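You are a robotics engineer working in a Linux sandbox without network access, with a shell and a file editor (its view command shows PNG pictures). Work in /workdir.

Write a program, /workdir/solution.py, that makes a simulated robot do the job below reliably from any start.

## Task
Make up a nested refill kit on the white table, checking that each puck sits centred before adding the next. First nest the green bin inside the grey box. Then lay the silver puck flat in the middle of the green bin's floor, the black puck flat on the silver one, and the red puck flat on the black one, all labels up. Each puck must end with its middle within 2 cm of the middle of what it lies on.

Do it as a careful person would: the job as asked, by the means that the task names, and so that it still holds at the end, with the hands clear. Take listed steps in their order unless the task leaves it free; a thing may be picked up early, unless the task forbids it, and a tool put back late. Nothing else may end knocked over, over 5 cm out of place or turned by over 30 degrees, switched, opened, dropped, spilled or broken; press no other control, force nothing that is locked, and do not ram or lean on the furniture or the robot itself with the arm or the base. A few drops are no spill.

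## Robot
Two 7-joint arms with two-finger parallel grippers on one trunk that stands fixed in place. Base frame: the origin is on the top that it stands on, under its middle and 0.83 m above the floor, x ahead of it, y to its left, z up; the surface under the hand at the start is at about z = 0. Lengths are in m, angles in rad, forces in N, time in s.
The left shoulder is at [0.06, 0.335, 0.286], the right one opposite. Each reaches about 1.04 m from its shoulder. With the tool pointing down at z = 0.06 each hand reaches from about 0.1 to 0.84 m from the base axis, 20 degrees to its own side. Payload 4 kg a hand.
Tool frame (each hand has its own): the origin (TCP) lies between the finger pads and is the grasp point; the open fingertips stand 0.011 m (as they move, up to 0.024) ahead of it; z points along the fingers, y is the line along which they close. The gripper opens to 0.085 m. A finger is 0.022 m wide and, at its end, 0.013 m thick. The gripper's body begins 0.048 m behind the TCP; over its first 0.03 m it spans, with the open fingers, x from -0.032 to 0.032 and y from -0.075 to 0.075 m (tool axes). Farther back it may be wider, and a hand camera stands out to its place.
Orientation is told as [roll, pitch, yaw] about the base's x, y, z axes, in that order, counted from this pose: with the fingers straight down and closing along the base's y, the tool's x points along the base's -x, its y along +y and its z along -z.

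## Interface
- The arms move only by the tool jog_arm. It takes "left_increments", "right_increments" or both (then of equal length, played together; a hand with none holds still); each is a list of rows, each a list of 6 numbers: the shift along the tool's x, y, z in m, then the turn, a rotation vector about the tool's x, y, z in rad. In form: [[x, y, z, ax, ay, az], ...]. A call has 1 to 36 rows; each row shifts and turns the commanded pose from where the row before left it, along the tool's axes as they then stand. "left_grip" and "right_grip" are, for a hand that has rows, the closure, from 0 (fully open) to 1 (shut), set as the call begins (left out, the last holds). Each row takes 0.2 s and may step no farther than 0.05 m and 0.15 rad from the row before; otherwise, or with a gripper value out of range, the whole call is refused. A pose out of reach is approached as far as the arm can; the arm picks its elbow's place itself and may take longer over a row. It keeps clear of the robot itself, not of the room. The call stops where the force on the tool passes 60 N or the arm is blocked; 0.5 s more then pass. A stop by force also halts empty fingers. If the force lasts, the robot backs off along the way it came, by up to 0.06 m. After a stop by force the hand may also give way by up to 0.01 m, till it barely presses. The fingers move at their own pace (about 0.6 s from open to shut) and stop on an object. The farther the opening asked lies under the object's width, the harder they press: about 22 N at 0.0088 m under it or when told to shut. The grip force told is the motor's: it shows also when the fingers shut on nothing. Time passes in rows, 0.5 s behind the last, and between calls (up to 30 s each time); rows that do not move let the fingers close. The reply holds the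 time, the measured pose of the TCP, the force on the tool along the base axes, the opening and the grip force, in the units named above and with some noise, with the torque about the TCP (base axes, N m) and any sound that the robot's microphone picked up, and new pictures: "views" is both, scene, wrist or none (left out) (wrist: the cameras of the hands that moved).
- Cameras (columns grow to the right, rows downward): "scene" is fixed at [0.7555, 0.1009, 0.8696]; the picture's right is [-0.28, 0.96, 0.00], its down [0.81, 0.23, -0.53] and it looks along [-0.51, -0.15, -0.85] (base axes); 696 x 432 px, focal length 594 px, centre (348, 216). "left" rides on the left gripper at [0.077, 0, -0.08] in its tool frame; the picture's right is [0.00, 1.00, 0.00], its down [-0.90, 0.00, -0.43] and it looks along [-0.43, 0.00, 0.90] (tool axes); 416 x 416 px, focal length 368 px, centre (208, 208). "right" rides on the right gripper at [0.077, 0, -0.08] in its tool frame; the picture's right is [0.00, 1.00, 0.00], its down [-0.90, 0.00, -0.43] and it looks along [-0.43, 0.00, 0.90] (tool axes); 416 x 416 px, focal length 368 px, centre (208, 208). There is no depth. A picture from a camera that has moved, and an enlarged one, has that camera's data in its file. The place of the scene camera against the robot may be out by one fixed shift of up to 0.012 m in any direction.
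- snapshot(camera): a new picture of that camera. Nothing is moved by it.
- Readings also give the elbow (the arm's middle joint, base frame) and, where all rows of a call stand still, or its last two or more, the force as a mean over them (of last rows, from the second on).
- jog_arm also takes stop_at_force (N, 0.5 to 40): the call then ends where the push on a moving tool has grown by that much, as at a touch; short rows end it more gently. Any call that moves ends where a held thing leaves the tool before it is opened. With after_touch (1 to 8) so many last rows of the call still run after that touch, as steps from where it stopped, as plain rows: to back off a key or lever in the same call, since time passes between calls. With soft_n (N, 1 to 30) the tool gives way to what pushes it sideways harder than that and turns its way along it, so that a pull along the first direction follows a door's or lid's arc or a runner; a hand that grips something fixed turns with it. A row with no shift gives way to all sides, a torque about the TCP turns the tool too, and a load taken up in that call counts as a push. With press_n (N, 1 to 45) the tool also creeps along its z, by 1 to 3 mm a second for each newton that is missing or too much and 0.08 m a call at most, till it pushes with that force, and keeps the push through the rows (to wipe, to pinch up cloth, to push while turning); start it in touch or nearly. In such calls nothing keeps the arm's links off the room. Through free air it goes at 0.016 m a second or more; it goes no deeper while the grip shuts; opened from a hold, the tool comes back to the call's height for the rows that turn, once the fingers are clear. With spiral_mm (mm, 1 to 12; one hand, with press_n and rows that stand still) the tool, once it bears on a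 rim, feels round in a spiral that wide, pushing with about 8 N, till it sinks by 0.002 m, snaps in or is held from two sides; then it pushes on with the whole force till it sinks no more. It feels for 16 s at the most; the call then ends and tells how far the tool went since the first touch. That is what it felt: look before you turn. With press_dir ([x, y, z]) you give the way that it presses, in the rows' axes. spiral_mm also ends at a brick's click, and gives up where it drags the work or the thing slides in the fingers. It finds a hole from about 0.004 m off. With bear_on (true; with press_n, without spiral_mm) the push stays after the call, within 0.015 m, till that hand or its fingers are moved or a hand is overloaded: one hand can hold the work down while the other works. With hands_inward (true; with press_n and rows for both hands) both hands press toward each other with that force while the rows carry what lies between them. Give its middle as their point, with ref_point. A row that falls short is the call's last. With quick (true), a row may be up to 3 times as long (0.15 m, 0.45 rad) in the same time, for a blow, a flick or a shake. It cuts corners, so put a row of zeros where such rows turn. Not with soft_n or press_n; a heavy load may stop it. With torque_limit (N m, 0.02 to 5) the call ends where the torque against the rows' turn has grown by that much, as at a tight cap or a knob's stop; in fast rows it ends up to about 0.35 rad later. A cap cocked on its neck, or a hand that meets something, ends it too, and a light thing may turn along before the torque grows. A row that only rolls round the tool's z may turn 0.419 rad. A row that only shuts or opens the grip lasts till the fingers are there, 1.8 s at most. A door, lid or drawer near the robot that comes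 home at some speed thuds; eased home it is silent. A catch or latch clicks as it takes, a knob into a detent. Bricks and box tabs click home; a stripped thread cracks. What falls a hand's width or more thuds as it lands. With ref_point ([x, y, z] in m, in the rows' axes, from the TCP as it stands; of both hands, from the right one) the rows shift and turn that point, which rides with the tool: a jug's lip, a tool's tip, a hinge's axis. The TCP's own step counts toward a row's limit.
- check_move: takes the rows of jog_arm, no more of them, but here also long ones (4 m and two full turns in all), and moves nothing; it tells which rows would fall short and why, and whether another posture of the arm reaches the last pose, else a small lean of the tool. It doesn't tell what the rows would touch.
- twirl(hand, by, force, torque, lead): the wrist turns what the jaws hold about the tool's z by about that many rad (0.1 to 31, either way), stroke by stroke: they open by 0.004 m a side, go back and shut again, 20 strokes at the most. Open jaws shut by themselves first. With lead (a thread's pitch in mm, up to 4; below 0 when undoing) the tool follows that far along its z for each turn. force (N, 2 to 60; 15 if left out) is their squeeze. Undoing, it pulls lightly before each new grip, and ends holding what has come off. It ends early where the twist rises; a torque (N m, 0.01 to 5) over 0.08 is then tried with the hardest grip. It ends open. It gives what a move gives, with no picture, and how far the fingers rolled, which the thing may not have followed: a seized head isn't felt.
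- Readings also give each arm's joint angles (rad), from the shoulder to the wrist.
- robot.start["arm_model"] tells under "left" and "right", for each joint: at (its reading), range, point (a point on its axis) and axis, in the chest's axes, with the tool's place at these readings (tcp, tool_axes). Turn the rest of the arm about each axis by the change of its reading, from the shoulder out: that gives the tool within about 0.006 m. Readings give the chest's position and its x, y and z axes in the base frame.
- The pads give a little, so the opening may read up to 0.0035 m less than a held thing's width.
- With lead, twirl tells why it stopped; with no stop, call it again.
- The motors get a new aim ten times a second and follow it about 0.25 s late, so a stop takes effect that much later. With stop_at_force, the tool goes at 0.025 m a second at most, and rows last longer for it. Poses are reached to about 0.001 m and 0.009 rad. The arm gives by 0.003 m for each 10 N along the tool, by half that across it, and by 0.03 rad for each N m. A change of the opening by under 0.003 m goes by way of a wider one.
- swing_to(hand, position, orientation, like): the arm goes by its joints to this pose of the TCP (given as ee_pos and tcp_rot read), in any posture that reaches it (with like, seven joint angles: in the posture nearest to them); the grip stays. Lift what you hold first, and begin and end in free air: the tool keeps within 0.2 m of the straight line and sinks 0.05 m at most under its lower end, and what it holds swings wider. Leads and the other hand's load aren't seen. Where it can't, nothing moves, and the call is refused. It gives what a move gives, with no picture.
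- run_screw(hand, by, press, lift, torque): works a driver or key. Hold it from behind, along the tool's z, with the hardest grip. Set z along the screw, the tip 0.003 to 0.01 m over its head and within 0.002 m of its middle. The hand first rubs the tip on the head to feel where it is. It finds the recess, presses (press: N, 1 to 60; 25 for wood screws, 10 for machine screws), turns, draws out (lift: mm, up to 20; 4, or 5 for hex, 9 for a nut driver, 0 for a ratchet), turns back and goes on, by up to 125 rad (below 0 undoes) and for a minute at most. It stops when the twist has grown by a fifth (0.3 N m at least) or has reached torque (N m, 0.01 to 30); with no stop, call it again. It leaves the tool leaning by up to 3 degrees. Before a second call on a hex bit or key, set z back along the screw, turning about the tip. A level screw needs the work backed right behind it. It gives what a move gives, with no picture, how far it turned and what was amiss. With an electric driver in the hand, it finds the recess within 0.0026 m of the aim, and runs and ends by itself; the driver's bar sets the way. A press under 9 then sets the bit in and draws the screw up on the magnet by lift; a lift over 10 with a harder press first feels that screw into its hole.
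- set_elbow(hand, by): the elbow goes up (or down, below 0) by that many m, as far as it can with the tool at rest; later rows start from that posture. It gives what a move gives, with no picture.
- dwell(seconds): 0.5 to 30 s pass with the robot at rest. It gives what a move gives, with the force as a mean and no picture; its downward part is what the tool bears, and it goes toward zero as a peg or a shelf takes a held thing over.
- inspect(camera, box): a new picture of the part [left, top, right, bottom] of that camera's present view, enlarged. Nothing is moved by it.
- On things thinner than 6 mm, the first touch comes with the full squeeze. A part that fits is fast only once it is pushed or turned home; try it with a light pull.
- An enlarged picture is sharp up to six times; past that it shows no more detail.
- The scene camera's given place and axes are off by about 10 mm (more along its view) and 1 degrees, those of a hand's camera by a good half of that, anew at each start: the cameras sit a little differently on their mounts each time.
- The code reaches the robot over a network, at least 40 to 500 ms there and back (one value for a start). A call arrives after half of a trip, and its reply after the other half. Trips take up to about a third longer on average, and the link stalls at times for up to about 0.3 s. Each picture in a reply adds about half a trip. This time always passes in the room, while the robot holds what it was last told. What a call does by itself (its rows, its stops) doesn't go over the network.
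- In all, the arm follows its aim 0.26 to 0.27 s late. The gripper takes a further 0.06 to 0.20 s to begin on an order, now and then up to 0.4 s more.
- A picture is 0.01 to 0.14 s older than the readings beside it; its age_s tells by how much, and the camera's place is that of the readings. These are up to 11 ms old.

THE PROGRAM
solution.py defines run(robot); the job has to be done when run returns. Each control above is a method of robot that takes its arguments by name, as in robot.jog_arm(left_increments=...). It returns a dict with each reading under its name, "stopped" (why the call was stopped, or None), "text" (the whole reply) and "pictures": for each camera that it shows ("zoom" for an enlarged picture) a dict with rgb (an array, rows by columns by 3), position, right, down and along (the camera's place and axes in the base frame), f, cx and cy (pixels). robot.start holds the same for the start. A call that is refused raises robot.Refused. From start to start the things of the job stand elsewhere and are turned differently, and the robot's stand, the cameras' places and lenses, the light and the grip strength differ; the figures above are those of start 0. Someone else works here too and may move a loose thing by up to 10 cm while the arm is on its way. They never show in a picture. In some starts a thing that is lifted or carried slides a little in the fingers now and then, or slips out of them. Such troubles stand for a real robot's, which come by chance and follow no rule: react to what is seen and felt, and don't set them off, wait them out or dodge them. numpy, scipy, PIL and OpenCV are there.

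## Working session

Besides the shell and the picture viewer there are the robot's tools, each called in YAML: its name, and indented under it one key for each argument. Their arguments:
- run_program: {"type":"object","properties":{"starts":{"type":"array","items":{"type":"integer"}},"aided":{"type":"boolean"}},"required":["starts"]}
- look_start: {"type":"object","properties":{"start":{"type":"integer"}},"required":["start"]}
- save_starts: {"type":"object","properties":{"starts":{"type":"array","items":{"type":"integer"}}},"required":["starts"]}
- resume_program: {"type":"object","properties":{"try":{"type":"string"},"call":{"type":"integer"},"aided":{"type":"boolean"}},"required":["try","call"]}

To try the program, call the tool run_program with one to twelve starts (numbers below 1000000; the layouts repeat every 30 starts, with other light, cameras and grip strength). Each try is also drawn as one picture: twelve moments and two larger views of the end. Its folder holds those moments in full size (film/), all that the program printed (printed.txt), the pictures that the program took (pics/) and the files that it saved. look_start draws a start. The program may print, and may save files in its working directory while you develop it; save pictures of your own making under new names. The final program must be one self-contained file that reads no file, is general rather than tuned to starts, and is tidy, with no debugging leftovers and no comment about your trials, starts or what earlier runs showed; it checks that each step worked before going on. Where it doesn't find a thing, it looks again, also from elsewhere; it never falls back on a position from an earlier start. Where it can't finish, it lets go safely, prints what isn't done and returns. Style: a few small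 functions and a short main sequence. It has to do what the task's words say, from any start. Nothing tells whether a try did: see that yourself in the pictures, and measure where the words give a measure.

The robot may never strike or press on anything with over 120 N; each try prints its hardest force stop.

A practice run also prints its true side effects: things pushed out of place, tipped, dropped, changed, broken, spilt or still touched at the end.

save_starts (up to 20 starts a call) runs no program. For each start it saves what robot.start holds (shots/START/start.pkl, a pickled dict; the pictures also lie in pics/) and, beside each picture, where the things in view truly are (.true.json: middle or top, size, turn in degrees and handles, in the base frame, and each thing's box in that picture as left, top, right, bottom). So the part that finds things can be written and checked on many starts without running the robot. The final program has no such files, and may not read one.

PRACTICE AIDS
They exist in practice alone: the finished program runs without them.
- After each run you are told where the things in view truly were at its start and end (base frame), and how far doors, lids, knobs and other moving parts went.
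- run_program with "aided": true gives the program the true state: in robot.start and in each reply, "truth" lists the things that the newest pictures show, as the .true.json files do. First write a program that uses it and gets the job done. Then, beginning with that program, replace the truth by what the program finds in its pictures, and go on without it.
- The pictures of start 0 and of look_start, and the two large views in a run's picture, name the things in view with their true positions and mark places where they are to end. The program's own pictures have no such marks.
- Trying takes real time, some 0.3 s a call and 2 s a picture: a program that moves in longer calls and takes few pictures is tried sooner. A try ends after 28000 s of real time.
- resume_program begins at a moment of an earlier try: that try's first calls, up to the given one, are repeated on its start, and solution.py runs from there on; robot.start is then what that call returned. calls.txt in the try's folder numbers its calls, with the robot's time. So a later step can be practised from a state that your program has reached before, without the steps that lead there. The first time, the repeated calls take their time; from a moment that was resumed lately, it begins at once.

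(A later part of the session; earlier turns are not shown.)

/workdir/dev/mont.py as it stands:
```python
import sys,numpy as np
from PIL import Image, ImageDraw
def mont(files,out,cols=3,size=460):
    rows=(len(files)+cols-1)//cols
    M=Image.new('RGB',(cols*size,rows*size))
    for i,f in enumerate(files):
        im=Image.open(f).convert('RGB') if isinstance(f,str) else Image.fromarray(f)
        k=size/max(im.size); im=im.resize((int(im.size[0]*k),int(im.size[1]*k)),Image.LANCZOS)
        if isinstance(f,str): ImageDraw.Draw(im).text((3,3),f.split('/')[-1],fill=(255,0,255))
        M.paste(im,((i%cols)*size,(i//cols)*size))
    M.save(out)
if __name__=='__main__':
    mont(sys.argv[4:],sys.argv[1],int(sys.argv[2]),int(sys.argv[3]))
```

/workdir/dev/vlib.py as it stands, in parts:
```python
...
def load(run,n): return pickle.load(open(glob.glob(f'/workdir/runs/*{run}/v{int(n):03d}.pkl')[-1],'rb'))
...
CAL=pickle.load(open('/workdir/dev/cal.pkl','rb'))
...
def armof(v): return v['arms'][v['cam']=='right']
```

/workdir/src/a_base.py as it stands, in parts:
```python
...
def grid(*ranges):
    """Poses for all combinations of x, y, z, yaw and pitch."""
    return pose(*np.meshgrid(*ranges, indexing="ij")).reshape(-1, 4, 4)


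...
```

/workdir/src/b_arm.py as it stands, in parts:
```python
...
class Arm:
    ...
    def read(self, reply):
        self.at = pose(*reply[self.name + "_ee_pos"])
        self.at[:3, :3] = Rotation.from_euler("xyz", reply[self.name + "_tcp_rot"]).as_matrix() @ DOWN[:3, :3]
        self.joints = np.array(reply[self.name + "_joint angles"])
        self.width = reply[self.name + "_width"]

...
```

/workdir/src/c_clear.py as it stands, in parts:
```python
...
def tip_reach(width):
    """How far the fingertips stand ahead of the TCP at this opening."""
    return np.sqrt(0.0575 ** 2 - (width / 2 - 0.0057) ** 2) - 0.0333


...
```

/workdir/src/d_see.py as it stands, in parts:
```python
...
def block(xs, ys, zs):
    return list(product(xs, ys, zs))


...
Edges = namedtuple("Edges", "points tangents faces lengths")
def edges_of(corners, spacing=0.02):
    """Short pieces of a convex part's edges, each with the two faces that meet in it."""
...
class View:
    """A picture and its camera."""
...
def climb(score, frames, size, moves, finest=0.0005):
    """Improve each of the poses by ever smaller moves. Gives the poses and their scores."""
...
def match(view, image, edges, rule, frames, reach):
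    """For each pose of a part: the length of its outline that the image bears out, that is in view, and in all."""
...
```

View /workdir/dev/m.png

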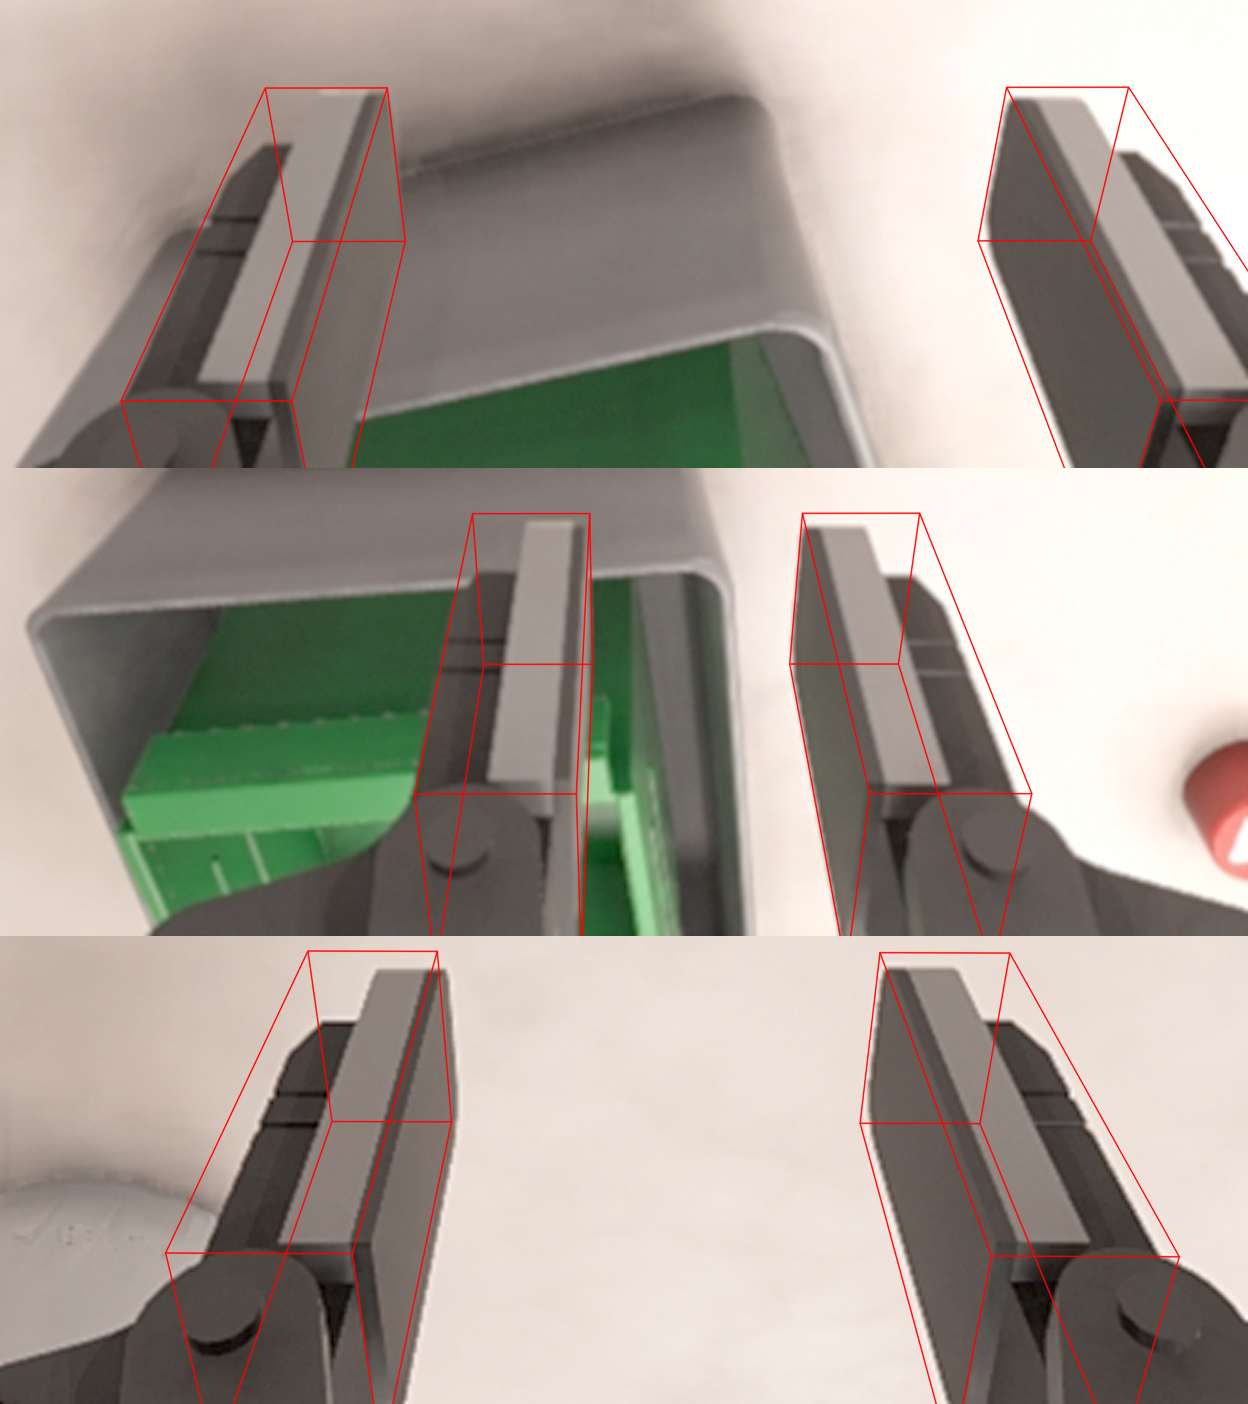

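```bash
cd /workdir; cat >> src/d_see.py <<'E'


def shifts(size):
    return grid(*[(0, -size, size)] * 3, 0, 0)


def find_pads(view, tool, width):
    """Where the finger pads seem to be, as a shift along the tool's axes, and how well they were seen."""
    tip, image = tip_reach(width) - 0.001, np.log(view.rgb + 25)
    pads = [edges_of(block((-0.011, 0.011), (s * width / 2, s * (width / 2 + 0.0075)), (tip - 0.0375, tip)), 0.008) for s in (-1, 1)]
    edges = Edges(*map(np.concatenate, zip(*pads)))

    def score(frames, reach):
        found, _, whole = match(view, image, edges, different, tool @ frames, reach)
        return found / whole

    span = np.arange(-0.021, 0.022, 0.003)
    frames = grid(span, span, span, 0, 0)
    frames, values = climb(score, frames[np.argsort(-score(frames, 0.002))[:20]], 0.0016, shifts, 0.0003)
    return frames[values.argmax(), :3, 3], values.max()
E
cat > dev/t4.py <<'E'
exec(open('/workdir/dev/vlib.py').read())
from multiprocessing import Pool
def job(key):
    run,cam=key; x=CAL[key]; L=[]
    for f in sorted(glob.glob(f'/workdir/runs/{run}/v*.pkl')):
        v=pickle.load(open(f,'rb'))
        if v['cam']!=cam or v['held']: continue
        view=View(v['pic']); T,_,w=armof(v); t=time.time()
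        s,q=find_pads(view,T,w)
        L.append((f[-7:-4],w,q,-view.frame[:3,:3].T@T[:3,:3]@s*1000,time.time()-t))
        if len(L)>=7: break
    eq=x[:3]+np.cross(x[3:],[0,0.03,0.125])
    return f'{run} {cam} true-equivalent {np.round(eq*1000,1)} t={L[0][-1]:.2f}\n   '+' | '.join(f'{n} w{w*1000:.0f} q{q:.2f} '+' '.join('%.1f'%a for a in s-eq*1000) for n,w,q,s,_ in L)
with Pool(2) as p:
    for r in p.imap(job,list(CAL)): print(r)
E
export OMP_NUM_THREADS=1 OPENBLAS_NUM_THREADS=1; python dev/t4.py
```

```text
008_start0 right true-equivalent [ 3.8  0.3 16.2] t=0.24
   000 w85 q0.25 -0.8 -2.2 -1.4 | 001 w85 q0.28 -14.4 -14.7 -39.3 | 006 w85 q0.22 11.6 -12.2 -28.3 | 007 w40 q0.74 -0.5 -3.9 -0.2 | 008 w40 q0.72 -0.6 -3.3 -1.0 | 009 w40 q0.67 -0.9 -2.7 -0.8 | 010 w40 q0.67 -0.5 -3.8 -0.4
008_start1 left true-equivalent [-3.  -7.   1.2] t=0.27
   002 w85 q0.32 2.6 2.7 -13.7 | 003 w85 q0.31 -14.0 16.9 -23.8 | 004 w85 q0.44 -0.4 1.7 1.5 | 020 w85 q0.32 0.0 1.2 0.7 | 021 w66 q0.50 0.2 -0.5 1.0 | 022 w66 q0.56 0.2 0.7 -0.0 | 026 w45 q0.63 0.4 -0.1 -0.2
008_start1 right true-equivalent [ 3.8 -0.2 13.7] t=0.25
   000 w85 q0.33 -2.2 1.0 -1.8 | 001 w85 q0.28 -15.8 -12.9 -35.9 | 006 w85 q0.31 7.8 -4.6 -37.5 | 007 w40 q0.69 -2.0 -0.9 0.8 | 008 w40 q0.67 -2.4 -1.2 0.9 | 012 w24 q0.75 -2.0 -0.5 -3.2 | 013 w24 q0.79 -2.2 -2.0 -0.6
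008_start26 right true-equivalent [-6.4  2.  -1.2] t=0.26
   000 w85 q0.51 0.6 -0.1 -0.4 | 001 w85 q0.46 0.8 -0.9 -1.6 | 018 w85 q0.56 0.4 -1.0 -1.9 | 019 w66 q0.83 0.4 -1.4 0.3 | 020 w66 q0.81 0.0 -0.6 -2.2 | 021 w66 q0.79 0.0 -0.5 -1.9 | 025 w45 q0.87 0.4 -1.4 -1.4
009_start32 left true-equivalent [ 1.1 -5.5 -9.7] t=0.24
   002 w85 q0.51 0.1 1.2 4.1 | 003 w85 q0.50 0.7 1.9 5.1 | 004 w85 q0.53 0.3 1.4 4.2 | 006 w85 q0.50 0.1 1.5 4.5 | 007 w40 q0.74 -0.1 -0.5 5.9 | 008 w40 q0.75 0.1 -0.6 6.1 | 009 w24 q0.78 0.3 -0.2 5.7
009_start33 right true-equivalent [-8.9 -3.9 -5. ] t=0.23
   000 w85 q0.47 0.3 1.4 2.7 | 001 w85 q0.44 0.7 0.6 1.6 | 017 w85 q0.49 0.7 0.5 1.8 | 018 w66 q0.71 0.7 0.6 0.3 | 019 w66 q0.73 0.4 0.6 -0.2 | 023 w46 q0.75 0.7 0.3 -0.5 | 024 w46 q0.65 0.3 0.6 1.2
009_start35 left true-equivalent [-7.9 -7.2 -0.6] t=0.24
   002 w85 q0.33 12.1 20.9 -9.7 | 003 w85 q0.35 -10.3 20.1 -21.6 | 004 w85 q0.40 0.3 0.9 1.3 | 006 w85 q0.47 -0.3 1.5 0.1 | 007 w40 q0.73 0.1 -0.6 0.7 | 008 w40 q0.69 -0.1 -0.6 0.2 | 012 w24 q0.76 -0.1 0.4 -3.8
009_start35 right true-equivalent [-2.8 -0.9  9.8] t=0.27
   000 w85 q0.31 -1.8 0.1 -1.1 | 001 w85 q0.32 -1.6 -0.2 -3.0 | 031 w85 q0.34 -1.2 -1.3 -1.1 | 032 w66 q0.57 -0.8 -1.2 -1.7 | 033 w66 q0.60 -1.4 -1.3 -1.6 | 034 w45 q0.68 -1.0 -0.8 -4.4 | 035 w44 q0.67 -1.6 -1.7 -1.3
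009_start37 left true-equivalent [ 0.7 -7.4  1.4] t=0.21
   002 w85 q0.36 -4.1 31.3 -6.9 | 003 w85 q0.32 -2.5 -1.8 -6.7 | 004 w85 q0.39 0.1 0.9 1.1 | 024 w85 q0.32 0.1 0.5 0.5 | 025 w66 q0.53 -0.5 -1.1 1.0 | 026 w66 q0.55 -0.1 -0.2 0.1 | 030 w45 q0.48 3.5 14.6 6.7
009_start37 right true-equivalent [-10.9  -0.8   4.4] t=0.21
   000 w85 q0.37 -0.7 1.5 -0.1 | 001 w85 q0.42 -0.3 1.4 -0.1 | 006 w85 q0.41 -0.5 0.2 1.3 | 007 w40 q0.79 -0.9 0.8 1.3 | 008 w40 q0.81 -0.9 0.5 0.6 | 012 w24 q0.85 0.1 0.8 -1.5 | 013 w24 q0.81 0.1 0.7 -1.3
009_start38 left true-equivalent [ 0.6 -0.   1.6] t=0.22
   002 w85 q0.47 0.2 -0.1 -1.0 | 003 w85 q0.43 0.2 0.1 -0.4 | 004 w85 q0.47 0.2 0.1 -0.9 | 013 w85 q0.48 0.2 1.0 -0.4 | 014 w66 q0.65 0.4 0.2 -1.5 | 015 w66 q0.66 0.4 0.3 -1.2 | 019 w45 q0.68 0.2 -0.2 -1.2
009_start41 left true-equivalent [-3.1  2.7 -8.8] t=0.25
   002 w85 q0.50 -1.1 -0.8 -2.1 | 003 w85 q0.54 -0.7 2.0 -2.5 | 004 w85 q0.61 -0.9 -0.5 -2.8 | 006 w85 q0.62 -1.1 -0.8 -2.1 | 007 w40 q0.80 -0.5 -0.7 -4.2 | 008 w40 q0.74 -0.3 -0.9 -5.2 | 016 w24 q0.83 -0.9 -2.1 -3.7
009_start42 left true-equivalent [-0.1 -4.5 16.9] t=0.22
   002 w85 q0.31 4.9 32.9 -26.7 | 003 w85 q0.27 -13.9 14.6 -37.6 | 004 w85 q0.30 1.9 -1.8 -4.2 | 006 w85 q0.30 -7.9 26.7 -19.0 | 007 w40 q0.36 5.3 14.3 4.4 | 008 w40 q0.48 4.1 -6.2 -14.1 | 012 w24 q0.52 -19.5 26.9 -10.5
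009_start42 right true-equivalent [ 3.4 -1.  14.7] t=0.31
   000 w85 q0.26 1.5 -2.2 -1.0 | 001 w85 q0.28 -11.4 -6.9 -30.2 | 027 w85 q0.25 0.8 -1.2 -0.3 | 028 w66 q0.47 0.6 -0.2 -2.9 | 029 w66 q0.51 0.4 -0.6 -2.0 | 033 w45 q0.71 0.4 -1.9 0.5
009_start47 left true-equivalent [-0.2  2.6  0.4] t=0.23
   002 w85 q0.60 -1.0 0.1 -6.9 | 003 w85 q0.55 -1.4 0.1 -6.0 | 004 w85 q0.60 -1.2 0.0 -6.3 | 013 w85 q0.62 -1.2 0.1 -6.9 | 014 w66 q0.83 -0.8 -1.0 -4.7 | 015 w66 q0.84 -1.0 -0.9 -4.9 | 016 w66 q0.78 -1.0 -1.0 -4.1
009_start47 right true-equivalent [-5.6 -2.5 -0.3] t=0.21
   000 w85 q0.46 0.4 1.4 -0.2 | 001 w85 q0.45 1.0 1.1 -0.4 | 006 w85 q0.47 0.4 1.1 -0.4 | 007 w40 q0.79 0.4 0.0 0.9 | 008 w40 q0.78 0.4 0.5 0.4 | 012 w23 q0.77 0.0 -0.8 2.0 | 030 w23 q0.75 0.4 -0.8 1.6
009_start48 right true-equivalent [-2.   1.4  9.6] t=0.22
   000 w85 q0.29 0.8 1.5 4.2 | 001 w85 q0.26 -12.2 -11.3 -27.4 | 006 w85 q0.29 0.7 31.3 -19.3 | 007 w41 q0.70 -0.2 -2.3 3.9 | 008 w41 q0.71 0.2 -2.8 3.9 | 012 w24 q0.73 0.4 -0.2 0.9 | 013 w24 q0.78 0.4 -2.6 4.4
009_start54 left true-equivalent [ -1.9  -0.8 -11.3] t=0.24
   002 w85 q0.64 -0.9 -1.1 -2.0 | 003 w85 q0.62 -0.5 -0.9 -2.4 | 004 w85 q0.65 0.1 -0.4 -0.8 | 006 w85 q0.63 -1.1 -1.2 -2.3 | 007 w40 q0.74 -0.7 -2.0 -1.5 | 008 w40 q0.80 -1.0 -1.9 -0.8 | 012 w24 q0.85 -0.5 -2.4 -1.5
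```

```bash
cd /workdir; wc -l src/*.py dev/*.py; cat src/a_base.py src/b_arm.py
```

```text
   81 src/a_base.py
  104 src/b_arm.py
  112 src/c_clear.py
  169 src/d_see.py
   37 src/d_truth.py
  323 src/e_job.py
   30 dev/binfit.py
   27 dev/cal.py
    9 dev/dbg.py
   14 dev/grid.py
   29 dev/kin0.py
   12 dev/lay.py
   44 dev/lib0.py
   34 dev/mast.py
  118 dev/mock.py
   13 dev/mont.py
   24 dev/ortho.py
   12 dev/sheet.py
    8 dev/show.py
   12 dev/t1.py
    7 dev/t2.py
   15 dev/t3.py
   15 dev/t4.py
   11 dev/t_plan.py
    3 dev/tv.py
   24 dev/vlib.py
 1287 total
"""Nest the green bin in the grey box, then stack the silver, black and red pucks in the bin.

Poses are 4x4 matrices in the base frame; most functions take whole arrays of them.
"""
from collections import namedtuple
from itertools import product

import cv2
import numpy as np
from scipy import ndimage
from scipy.spatial import ConvexHull
from scipy.spatial.transform import Rotation

PUCKS = ("silver", "black", "red")
BASES = {"bin": "box", "silver": "bin", "black": "silver", "red": "black"}  # what goes on what, in this order
PUCK_R, PUCK_H = 0.019, 0.019
BOX_FLOOR, BIN_FLOOR, BIN_H = 0.004, 0.003, 0.072
STACK_SHIFT = 0.009  # toward the bin's low front, so that the knuckles clear its back wall
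OPEN = 0.085
HIGH = 0.40  # above everything on the table
DOWN = np.diag([-1.0, 1, -1, 1])  # the tool's axes at orientation [0, 0, 0]

Handling = namedtuple("Handling", "hover openings held release")  # the TCP's height when passing, and grip widths
HANDLING = {"bin": Handling(0.21, (0.04,), (0.0005, 0.02), 0.024)}
HANDLING.update(dict.fromkeys(PUCKS, Handling(0.15, (0.066, 0.052), (0.015, 0.044), 0.045)))


class Trouble(Exception):
    """A step did not work out."""


# ---------------------------------------------------------------- geometry

def pose(x=0.0, y=0.0, z=0.0, yaw=0.0, pitch=0.0):
    x, y, z, yaw, pitch = np.broadcast_arrays(x, y, z, yaw, pitch)
    out = np.tile(np.eye(4), x.shape + (1, 1))
    turn = Rotation.from_euler("ZY", np.stack([yaw.ravel(), pitch.ravel()], -1))
    out[..., :3, :3] = turn.as_matrix().reshape(x.shape + (3, 3))
    out[..., :3, 3] = np.stack([x, y, z], -1)
    return out


def grid(*ranges):
    """Poses for all combinations of x, y, z, yaw and pitch."""
    return pose(*np.meshgrid(*ranges, indexing="ij")).reshape(-1, 4, 4)


def place(frames, points):
    """Points given in these frames, in the base frame."""
    return points @ np.swapaxes(frames[..., :3, :3], -1, -2) + frames[..., None, :3, 3]


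def raised(frames, by):
    return pose(z=by) @ frames


def step(a, b):
    """Shift and rotation vector from pose a to pose b, in a's axes."""
    change = np.linalg.inv(a) @ b
    return np.r_[change[:3, 3], Rotation.from_matrix(change[:3, :3]).as_rotvec()]


def gap(a, b):
    """Level distance between poses."""
    return np.linalg.norm(a[..., :2, 3] - b[..., :2, 3], axis=-1)


def heading(frame):
    return np.arctan2(frame[1, 0], frame[0, 0])


def line(a, b, stride=0.03, turn=0.13):
    """Poses along the straight way from a to b, without a itself."""
    whole = step(a, b)
    count = int(max(np.linalg.norm(whole[:3]) / stride, np.linalg.norm(whole[3:]) / turn)) + 1
    parts = np.arange(1, count + 1)[:, None] / count * whole
    out = np.tile(np.eye(4), (count, 1, 1))
    out[:, :3, :3], out[:, :3, 3] = Rotation.from_rotvec(parts[:, 3:]).as_matrix(), parts[:, :3]
    return a @ out


# ---------------------------------------------------------------- arms

class Arm:
    """One arm: its kinematics, its newest readings and the pose that it was last told."""

    def __init__(self, robot, name):
        model, chest = robot.start["arm_model"][name], np.array(robot.start["chest position"])
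        self.robot, self.name, self.side = robot, name, 1 if name == "left" else -1
        self.zero, self.limits = np.array(model["at"]), np.array(model["range"])
        self.points, self.axes = model["point"] + chest, np.array(model["axis"])
        self.axes /= np.linalg.norm(self.axes, axis=1, keepdims=True)
        self.twists = np.zeros((7, 4, 4))
        self.twists[:, :3, :3] = np.cross(np.eye(3), self.axes[:, None])
        self.twists[:, :3, 3] = np.cross(self.points, self.axes)
        self.tool = pose(*(model["tcp"] + chest))
        self.tool[:3, :3] = np.transpose(model["tool_axes"])
        self.base = pose(*self.points[0, :2])
        self.bearings, self.rest = ((-1.9, 1.9), 1.0) if name == "left" else ((-0.5, 1.9), -0.2)
        self.read(robot.start)
        self.aim = self.at

    def read(self, reply):
        self.at = pose(*reply[self.name + "_ee_pos"])
        self.at[:3, :3] = Rotation.from_euler("xyz", reply[self.name + "_tcp_rot"]).as_matrix() @ DOWN[:3, :3]
        self.joints = np.array(reply[self.name + "_joint angles"])
        self.width = reply[self.name + "_width"]

    def forward(self, joints):
        """Tool poses, and the point and axis of each joint, for rows of joint angles."""
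        frames, points, axes = np.tile(np.eye(4), (len(joints), 1, 1)), [], []
        for twist, point, axis, angle in zip(self.twists, self.points, self.axes, (joints - self.zero).T):
            points.append(frames[:, :3, :3] @ point + frames[:, :3, 3])
            axes.append(frames[:, :3, :3] @ axis)
            angle = angle[:, None, None]
            frames = frames @ (np.eye(4) + np.sin(angle) * twist + (1 - np.cos(angle)) * (twist @ twist))
        return frames @ self.tool, np.stack(points, 1), np.stack(axes, 1)

    def inverse(self, tools):
        """Elbow-up joint angles for tool poses, and their room to the limits (below 0: out of reach)."""
        wrist = tools[:, :3, 3] - 0.31 * tools[:, :3, 2] - self.points[0]
        joints = np.tile([0, 0.4, 0, 1.7, 0, 1.0, 0], (len(tools), 1))
        joints[:, 0] = np.arctan2(wrist[:, 1], wrist[:, 0]) * np.sign(self.axes[0, 2])
        for count in range(20):
            now, points, axes = self.forward(joints)
            turn = Rotation.from_matrix(tools[:, :3, :3] @ now[:, :3, :3].transpose(0, 2, 1)).as_rotvec()
            error = np.c_[tools[:, :3, 3] - now[:, :3, 3], turn]
            if count == 0:
                joints[:, 6] = np.sum(turn * axes[:, 6], 1)
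                continue
            rates = np.concatenate([np.cross(axes, now[:, None, :3, 3] - points), axes], 2)
            rates[:, 2] = 0
            change = (rates @ np.linalg.solve(rates.transpose(0, 2, 1) @ rates + 1e-4 * np.eye(6), error[..., None]))[..., 0]
            joints += change / np.maximum(1, np.abs(change).max(1, keepdims=True) / 0.4)
        joints = (joints + np.pi) % (2 * np.pi) - np.pi
        spare = np.array([[0.3, 0.1, 0, 0.3, 1.4, 0.1, 0.2], [0.3, 0.1, 0, 0.07, 1.4, 0.1, 0.2]])
        room = np.minimum(joints - self.limits[:, 0] - spare[0], self.limits[:, 1] - spare[1] - joints).min(1)
        return joints, np.where(np.abs(error).max(1) < 1e-3, room, -1)

    def jog(self, path, width=None, touch=None):
        """Follow a path of poses; with touch, up to a push of so many N. Tells whether that push came."""
        options = {} if width is None else {self.name + "_grip": float(1 - width / OPEN)}
        if touch:
            options["stop_at_force"] = touch
        for first in range(0, len(path), 36):
            part = np.concatenate([self.aim[None], path[first:first + 36]])
            rows = [step(a, b).tolist() for a, b in zip(part, part[1:])]
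            reply = self.robot.jog_arm(**{self.name + "_increments": rows}, **options)
            self.read(reply)
            self.aim = part[-1]
            miss = np.abs(step(self.at, self.aim))
            if reply["stopped"] or miss[:3].max() > 0.008 or miss[3:].max() > 0.04:
                self.aim = self.at
                if touch and "as much as was asked" in (reply["stopped"] or ""):
                    return True
                raise Trouble(reply["stopped"] or f"the {self.name} hand fell short")
        return False

    def move(self, goal, touch=None, stride=0.03):
        return self.jog(line(self.aim, goal, stride), touch=touch)

    def grip(self, width):
        try:
            self.jog(self.aim[None], width)
        except Trouble:  # the news of a slip can cut the first call short
            self.jog(self.aim[None], width)

    def lift_elbow(self):
        if abs(self.joints[2]) > 0.5:
            self.read(self.robot.set_elbow(hand=self.name, by=0.2))

    def swing(self, goal):
        """Go by the joints into the elbow-up posture at this pose."""
        angles = Rotation.from_matrix((goal @ DOWN)[:3, :3]).as_euler("xyz")
        try:
            reply = self.robot.swing_to(hand=self.name, position=goal[:3, 3].tolist(), orientation=angles.tolist(),
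                                        like=self.inverse(goal[None])[0][0].tolist())
        except self.robot.Refused as refusal:
            raise Trouble(str(refusal)) from refusal
        self.read(reply)
        self.aim = self.at if reply["stopped"] else goal
        if reply["stopped"]:
            raise Trouble(reply["stopped"])
```

```bash
cd /workdir; cat src/c_clear.py src/d_truth.py
```

```text
# ---------------------------------------------------------------- clearance

Solid = namedtuple("Solid", "frame half radius")  # a box with these half sizes, grown round its z by the radius

WALLS = {  # middle and half sizes, in the thing's own frame
    "box": [((s * 0.0665, 0, 0.03), (0.0035, 0.1, 0.03)) for s in (-1, 1)]
    + [((0, s * 0.0965, 0.03), (0.07, 0.0035, 0.03)) for s in (-1, 1)],
    "bin": [((-0.002, s * 0.0498, 0.036), (0.058, 0.0015, 0.036)) for s in (-1, 1)]
    + [((0.054, 0, 0.036), (0.0013, 0.05, 0.035)), ((0.059, 0, 0.063), (0.0063, 0.05, 0.008)),
       ((-0.058, 0, 0.018), (0.007, 0.05, 0.018))],
    "binder": [((0, 0, 0.165), (0.155, 0.051, 0.165))],
}


def rod(a, b, radius):
    a, along = np.array(a), np.subtract(b, a)
    frame = pose(*(a + along / 2), np.arctan2(along[1], along[0]), np.arctan2(np.hypot(*along[:2]), along[2]))
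    return Solid(frame, (0, 0, np.linalg.norm(along) / 2), radius)


MAST = [rod((0, 0, 0), (0, 0, 0.09), 0.054), rod((0, 0, 0.1), (-0.2, 0, 1.0), 0.026),
        Solid(pose(-0.022, 0, 0.1), (0.094, 0.025, 0.022), 0.005)]


def solids_of(name, frame):
    if name in PUCKS:
        return [Solid(frame, (0, 0, PUCK_H / 2), PUCK_R)]
    return [Solid(frame @ pose(*middle), half, 0) for middle, half in WALLS[name]]


def tip_reach(width):
    """How far the fingertips stand ahead of the TCP at this opening."""
    return np.sqrt(0.0575 ** 2 - (width / 2 - 0.0057) ** 2) - 0.0333


def hand_balls(width):
    """Balls (x, y, z, radius in the tool frame) that cover the fingers, the hand and its cameras."""
    finger = [(0.0065, 0.004), (0.0065, 0.012), (0.0075, 0.022), (0.008, 0.032), (0.016, 0.041), (0.023, 0.042), (0.029, 0.042)]
    balls = [(x, s * (width / 2 + out), tip_reach(width) - up, 0.0065)
             for s in (-1, 1) for out, up in finger for x in ((-0.005, 0.005) if up < 0.03 else (-0.008, 0.008))]
    balls += [(0, s * y, z, r) for s in (-1, 1)
              for y, z, r in ((0.062, -0.064, 0.014), (0.06, -0.085, 0.016), (0.035, -0.07, 0.022))]
    balls += [(0, 0, z, 0.046) for z in np.linspace(-0.105, -0.31, 6)]
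    balls += [(-0.042, 0, -0.092, 0.022), (0.077, 0, -0.097, 0.022), (0.06, 0.025, -0.15, 0.03), (0.06, -0.025, -0.15, 0.03)]
    return np.array(balls)


def load_balls(name, grasp):
    """Balls that cover a thing held with this grasp (the tool's pose in the thing's frame)."""
    points, radius = (np.array(list(product(np.linspace(-0.055, 0.055, 5), np.linspace(-0.04, 0.04, 4), (0.012, 0.06)))), 0.012) \
        if name == "bin" else (np.zeros((1, 3)), PUCK_R)
    return np.c_[place(np.linalg.inv(grasp), points), np.full(len(points), radius)]


def distance(solid, points):
    """How far points lie outside the solid."""
    x, y, z = np.moveaxis(np.maximum(np.abs((points - solid.frame[:3, 3]) @ solid.frame[:3, :3]) - solid.half, 0), -1, 0)
    return np.hypot(np.maximum(np.hypot(x, y) - solid.radius, 0), z)


def clearances(arm, joints, balls, solids):
    """For each row of joint angles, the room between the arm and each solid, its own foot and the table."""
    tools, points, _ = arm.forward(joints)
    share = np.linspace(0, 1, 6)[:, None]
    links = [points[:, None, 3] + share * part * (points[:, None, end] - points[:, None, 3]) for end, part in ((5, 0.9), (1, 0.5))]
    hand = place(tools, balls[:, :3])
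    centres, radii = np.concatenate([hand, *links], 1), np.r_[balls[:, 3], np.full(12, 0.05)]
    rooms = [distance(solid, centres) - radii for solid in solids]
    rooms.append(distance(rod(arm.base[:3, 3], arm.points[1], 0.062), hand) - balls[:, 3])
    rooms.append((hand[..., 2] - balls[:, 3] - 0.005)[:, balls[:, 2] < -0.05])
    return np.stack([room.min(1) for room in rooms], 1)


def column_cost(arm, tools, width, solids, top):
    """Joint angles at these tool poses, and the cost of going straight down to each from the height top."""
    shape, tools = tools.shape[:-2], tools.reshape(-1, 4, 4)
    joints, cost, balls = np.zeros((len(tools), 7)), np.zeros(len(tools)), hand_balls(width)
    for share in (0, 1, 0.12, 0.25, 0.4, 0.6):
        alive = np.flatnonzero(np.isfinite(cost))
        if len(alive):
            angles, spare = arm.inverse(raised(tools[alive], share * np.maximum(top - tools[alive, 2, 3], 0)))
            if share == 0:
                joints[alive] = angles
            rooms = np.c_[clearances(arm, angles, balls, solids), 0.08 * spare + 0.005 * np.sign(spare)]
            good = (rooms.min(1) > 0) & (np.abs(angles - joints[alive]).max(1) < 1.5)
            cost[alive] = np.where(good, np.maximum(cost[alive], np.exp(-rooms / 0.008).sum(1)), np.inf)
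    return joints.reshape(shape + (7,)), cost.reshape(shape)


def route(arm, start, goal, balls, solids):
    """A clear path between tool poses: straight up, across by the joints, straight down. None if there is none."""
    best, best_cost, share = None, np.inf, 0.5 - 0.5 * np.cos(np.linspace(0, np.pi, 25))[:, None]
    for height in (0.15, 0.21, 0.3, HIGH, HIGH + 0.07):
        ends = np.array([raised(end, max(0, height - end[2, 3])) for end in (start, goal)])
        (first, last), spare = arm.inverse(ends)
        for lead in (1, 0.4, 2.5) if spare.min() > -0.06 else ():
            joints = first + share ** np.r_[lead, np.ones(5), lead] * (last - first)
            rooms = clearances(arm, joints, balls, solids)
            cost = np.exp(-rooms / 0.025).sum(1).max() + height + 0.1 * (lead != 1)
            if cost < best_cost and np.all(rooms > np.minimum(rooms[0] - 0.001, 0)):
                best, best_cost = np.array([start, *arm.forward(joints)[0][:-1], ends[1], goal]), cost
    return best


def paced(corners):
    """Poses along a path through these corners, as far apart as a row may step, and closer at its ends."""
    fine = np.concatenate([corners[:1], *(line(a, b, 0.003, 0.01) for a, b in zip(corners, corners[1:]))])
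    steps = np.array([step(a, b) for a, b in zip(fine, fine[1:])])
    done = np.cumsum(np.maximum(np.linalg.norm(steps[:, :3], axis=1) / 0.044, np.linalg.norm(steps[:, 3:], axis=1) / 0.132))
    marks = np.linspace(0, done[-1], int(done[-1]) + 2)
    marks = np.r_[marks[1] / 3, marks[1:-1], marks[-1] - marks[1] / 3, marks[-1]]
    return fine[1:][np.searchsorted(done, marks)]
import pickle
class Eyes:
    def __init__(self, cell):
        self.cell = cell; self.n = 0; self.last = {}
        self.take(cell.robot.start['truth'], None)
    def take(self, truth, held):
        th = self.cell.things; seen = set(); out = {}
        pk = [x for x in truth if x['name'] == 'puck']
        if len(pk) == 3: names = PUCKS
        else:
            from itertools import permutations, combinations
            where = {n: (self.cell.load.arm.at if n == held else th.get(n, pose(9, 9))) for n in PUCKS}
            names = min(combinations(PUCKS, len(pk)), key=lambda c: sum(min(0.15, np.linalg.norm(where[n][:3, 3] - p['centre'])) for n, p in zip(c, pk)))
        for n, p in zip(names, pk): out[n] = pose(*p['centre'][:2], p['foot_top_z'][0] + PUCK_H / 2); out[n + '_tilt'] = p['tilt']
        for x in truth:
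            if x['name'] == 'parts bin': out['bin'] = pose(*x['centre'][:2], x['foot_top_z'][0], np.radians(x['yaw'])); out['bin_tilt'] = x['tilt']
            if x['name'] == 'parts box': out['box'] = pose(*x['centre'][:2], 0, np.radians(x['yaw']))
            if x['name'] == 'spare box': out['box'] = pose(*x['top'][:2], 0, np.radians(x['yaw']))
            if x['name'] == 'ring binder': out['binder'] = pose(*x['centre'][:2], 0, np.radians(x['yaw'] + 90))
        for n, f in out.items():
            if '_' in n: continue
            if n != held:
                if n in th and gap(th[n], f) > 0.006: print('MOVED', n, np.round(th[n][:3, 3], 3), np.round(f[:3, 3], 3), round(np.degrees(heading(th[n]))), round(np.degrees(heading(f))), 'tilt', out.get(n + '_tilt'), 'view', self.n, [np.round(a.at[:3, 3], 3) for a in self.cell.arms])
                th[n] = f; seen.add(n)
        return seen, out
    def look(self, arm):
        name = arm.name if arm else 'scene'
        load = self.cell.load; held = load.name if load else None
        r = self.cell.robot.snapshot(camera=name)
        seen, out = self.take(r['truth'], held)
        if held and held in out and arm is load.arm:
            want = arm.at @ np.linalg.inv(load.grasp)
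            d = arm.at[:3, :3].T @ (out[held][:3, 3] - want[:3, 3])
            if np.abs(d).max() > 0.004 or out[held + '_tilt'] > 2: print('held', held, 'view', self.n, np.round(d, 4), 'tilt', out[held + '_tilt'], 'yaw', round(np.degrees(heading(out[held]) - heading(want))), arm.width)
        if 'pictures' in r: pickle.dump(dict(cam=name, pic=r['pictures'][name], truth=r['truth'], known=dict(self.cell.things), out=out, held=held, grasp=load.grasp if load else None, arms=[(a.at, a.joints, a.width) for a in self.cell.arms]), open(f'v{self.n:03d}.pkl', 'wb'))
        self.n += 1
        return seen
```

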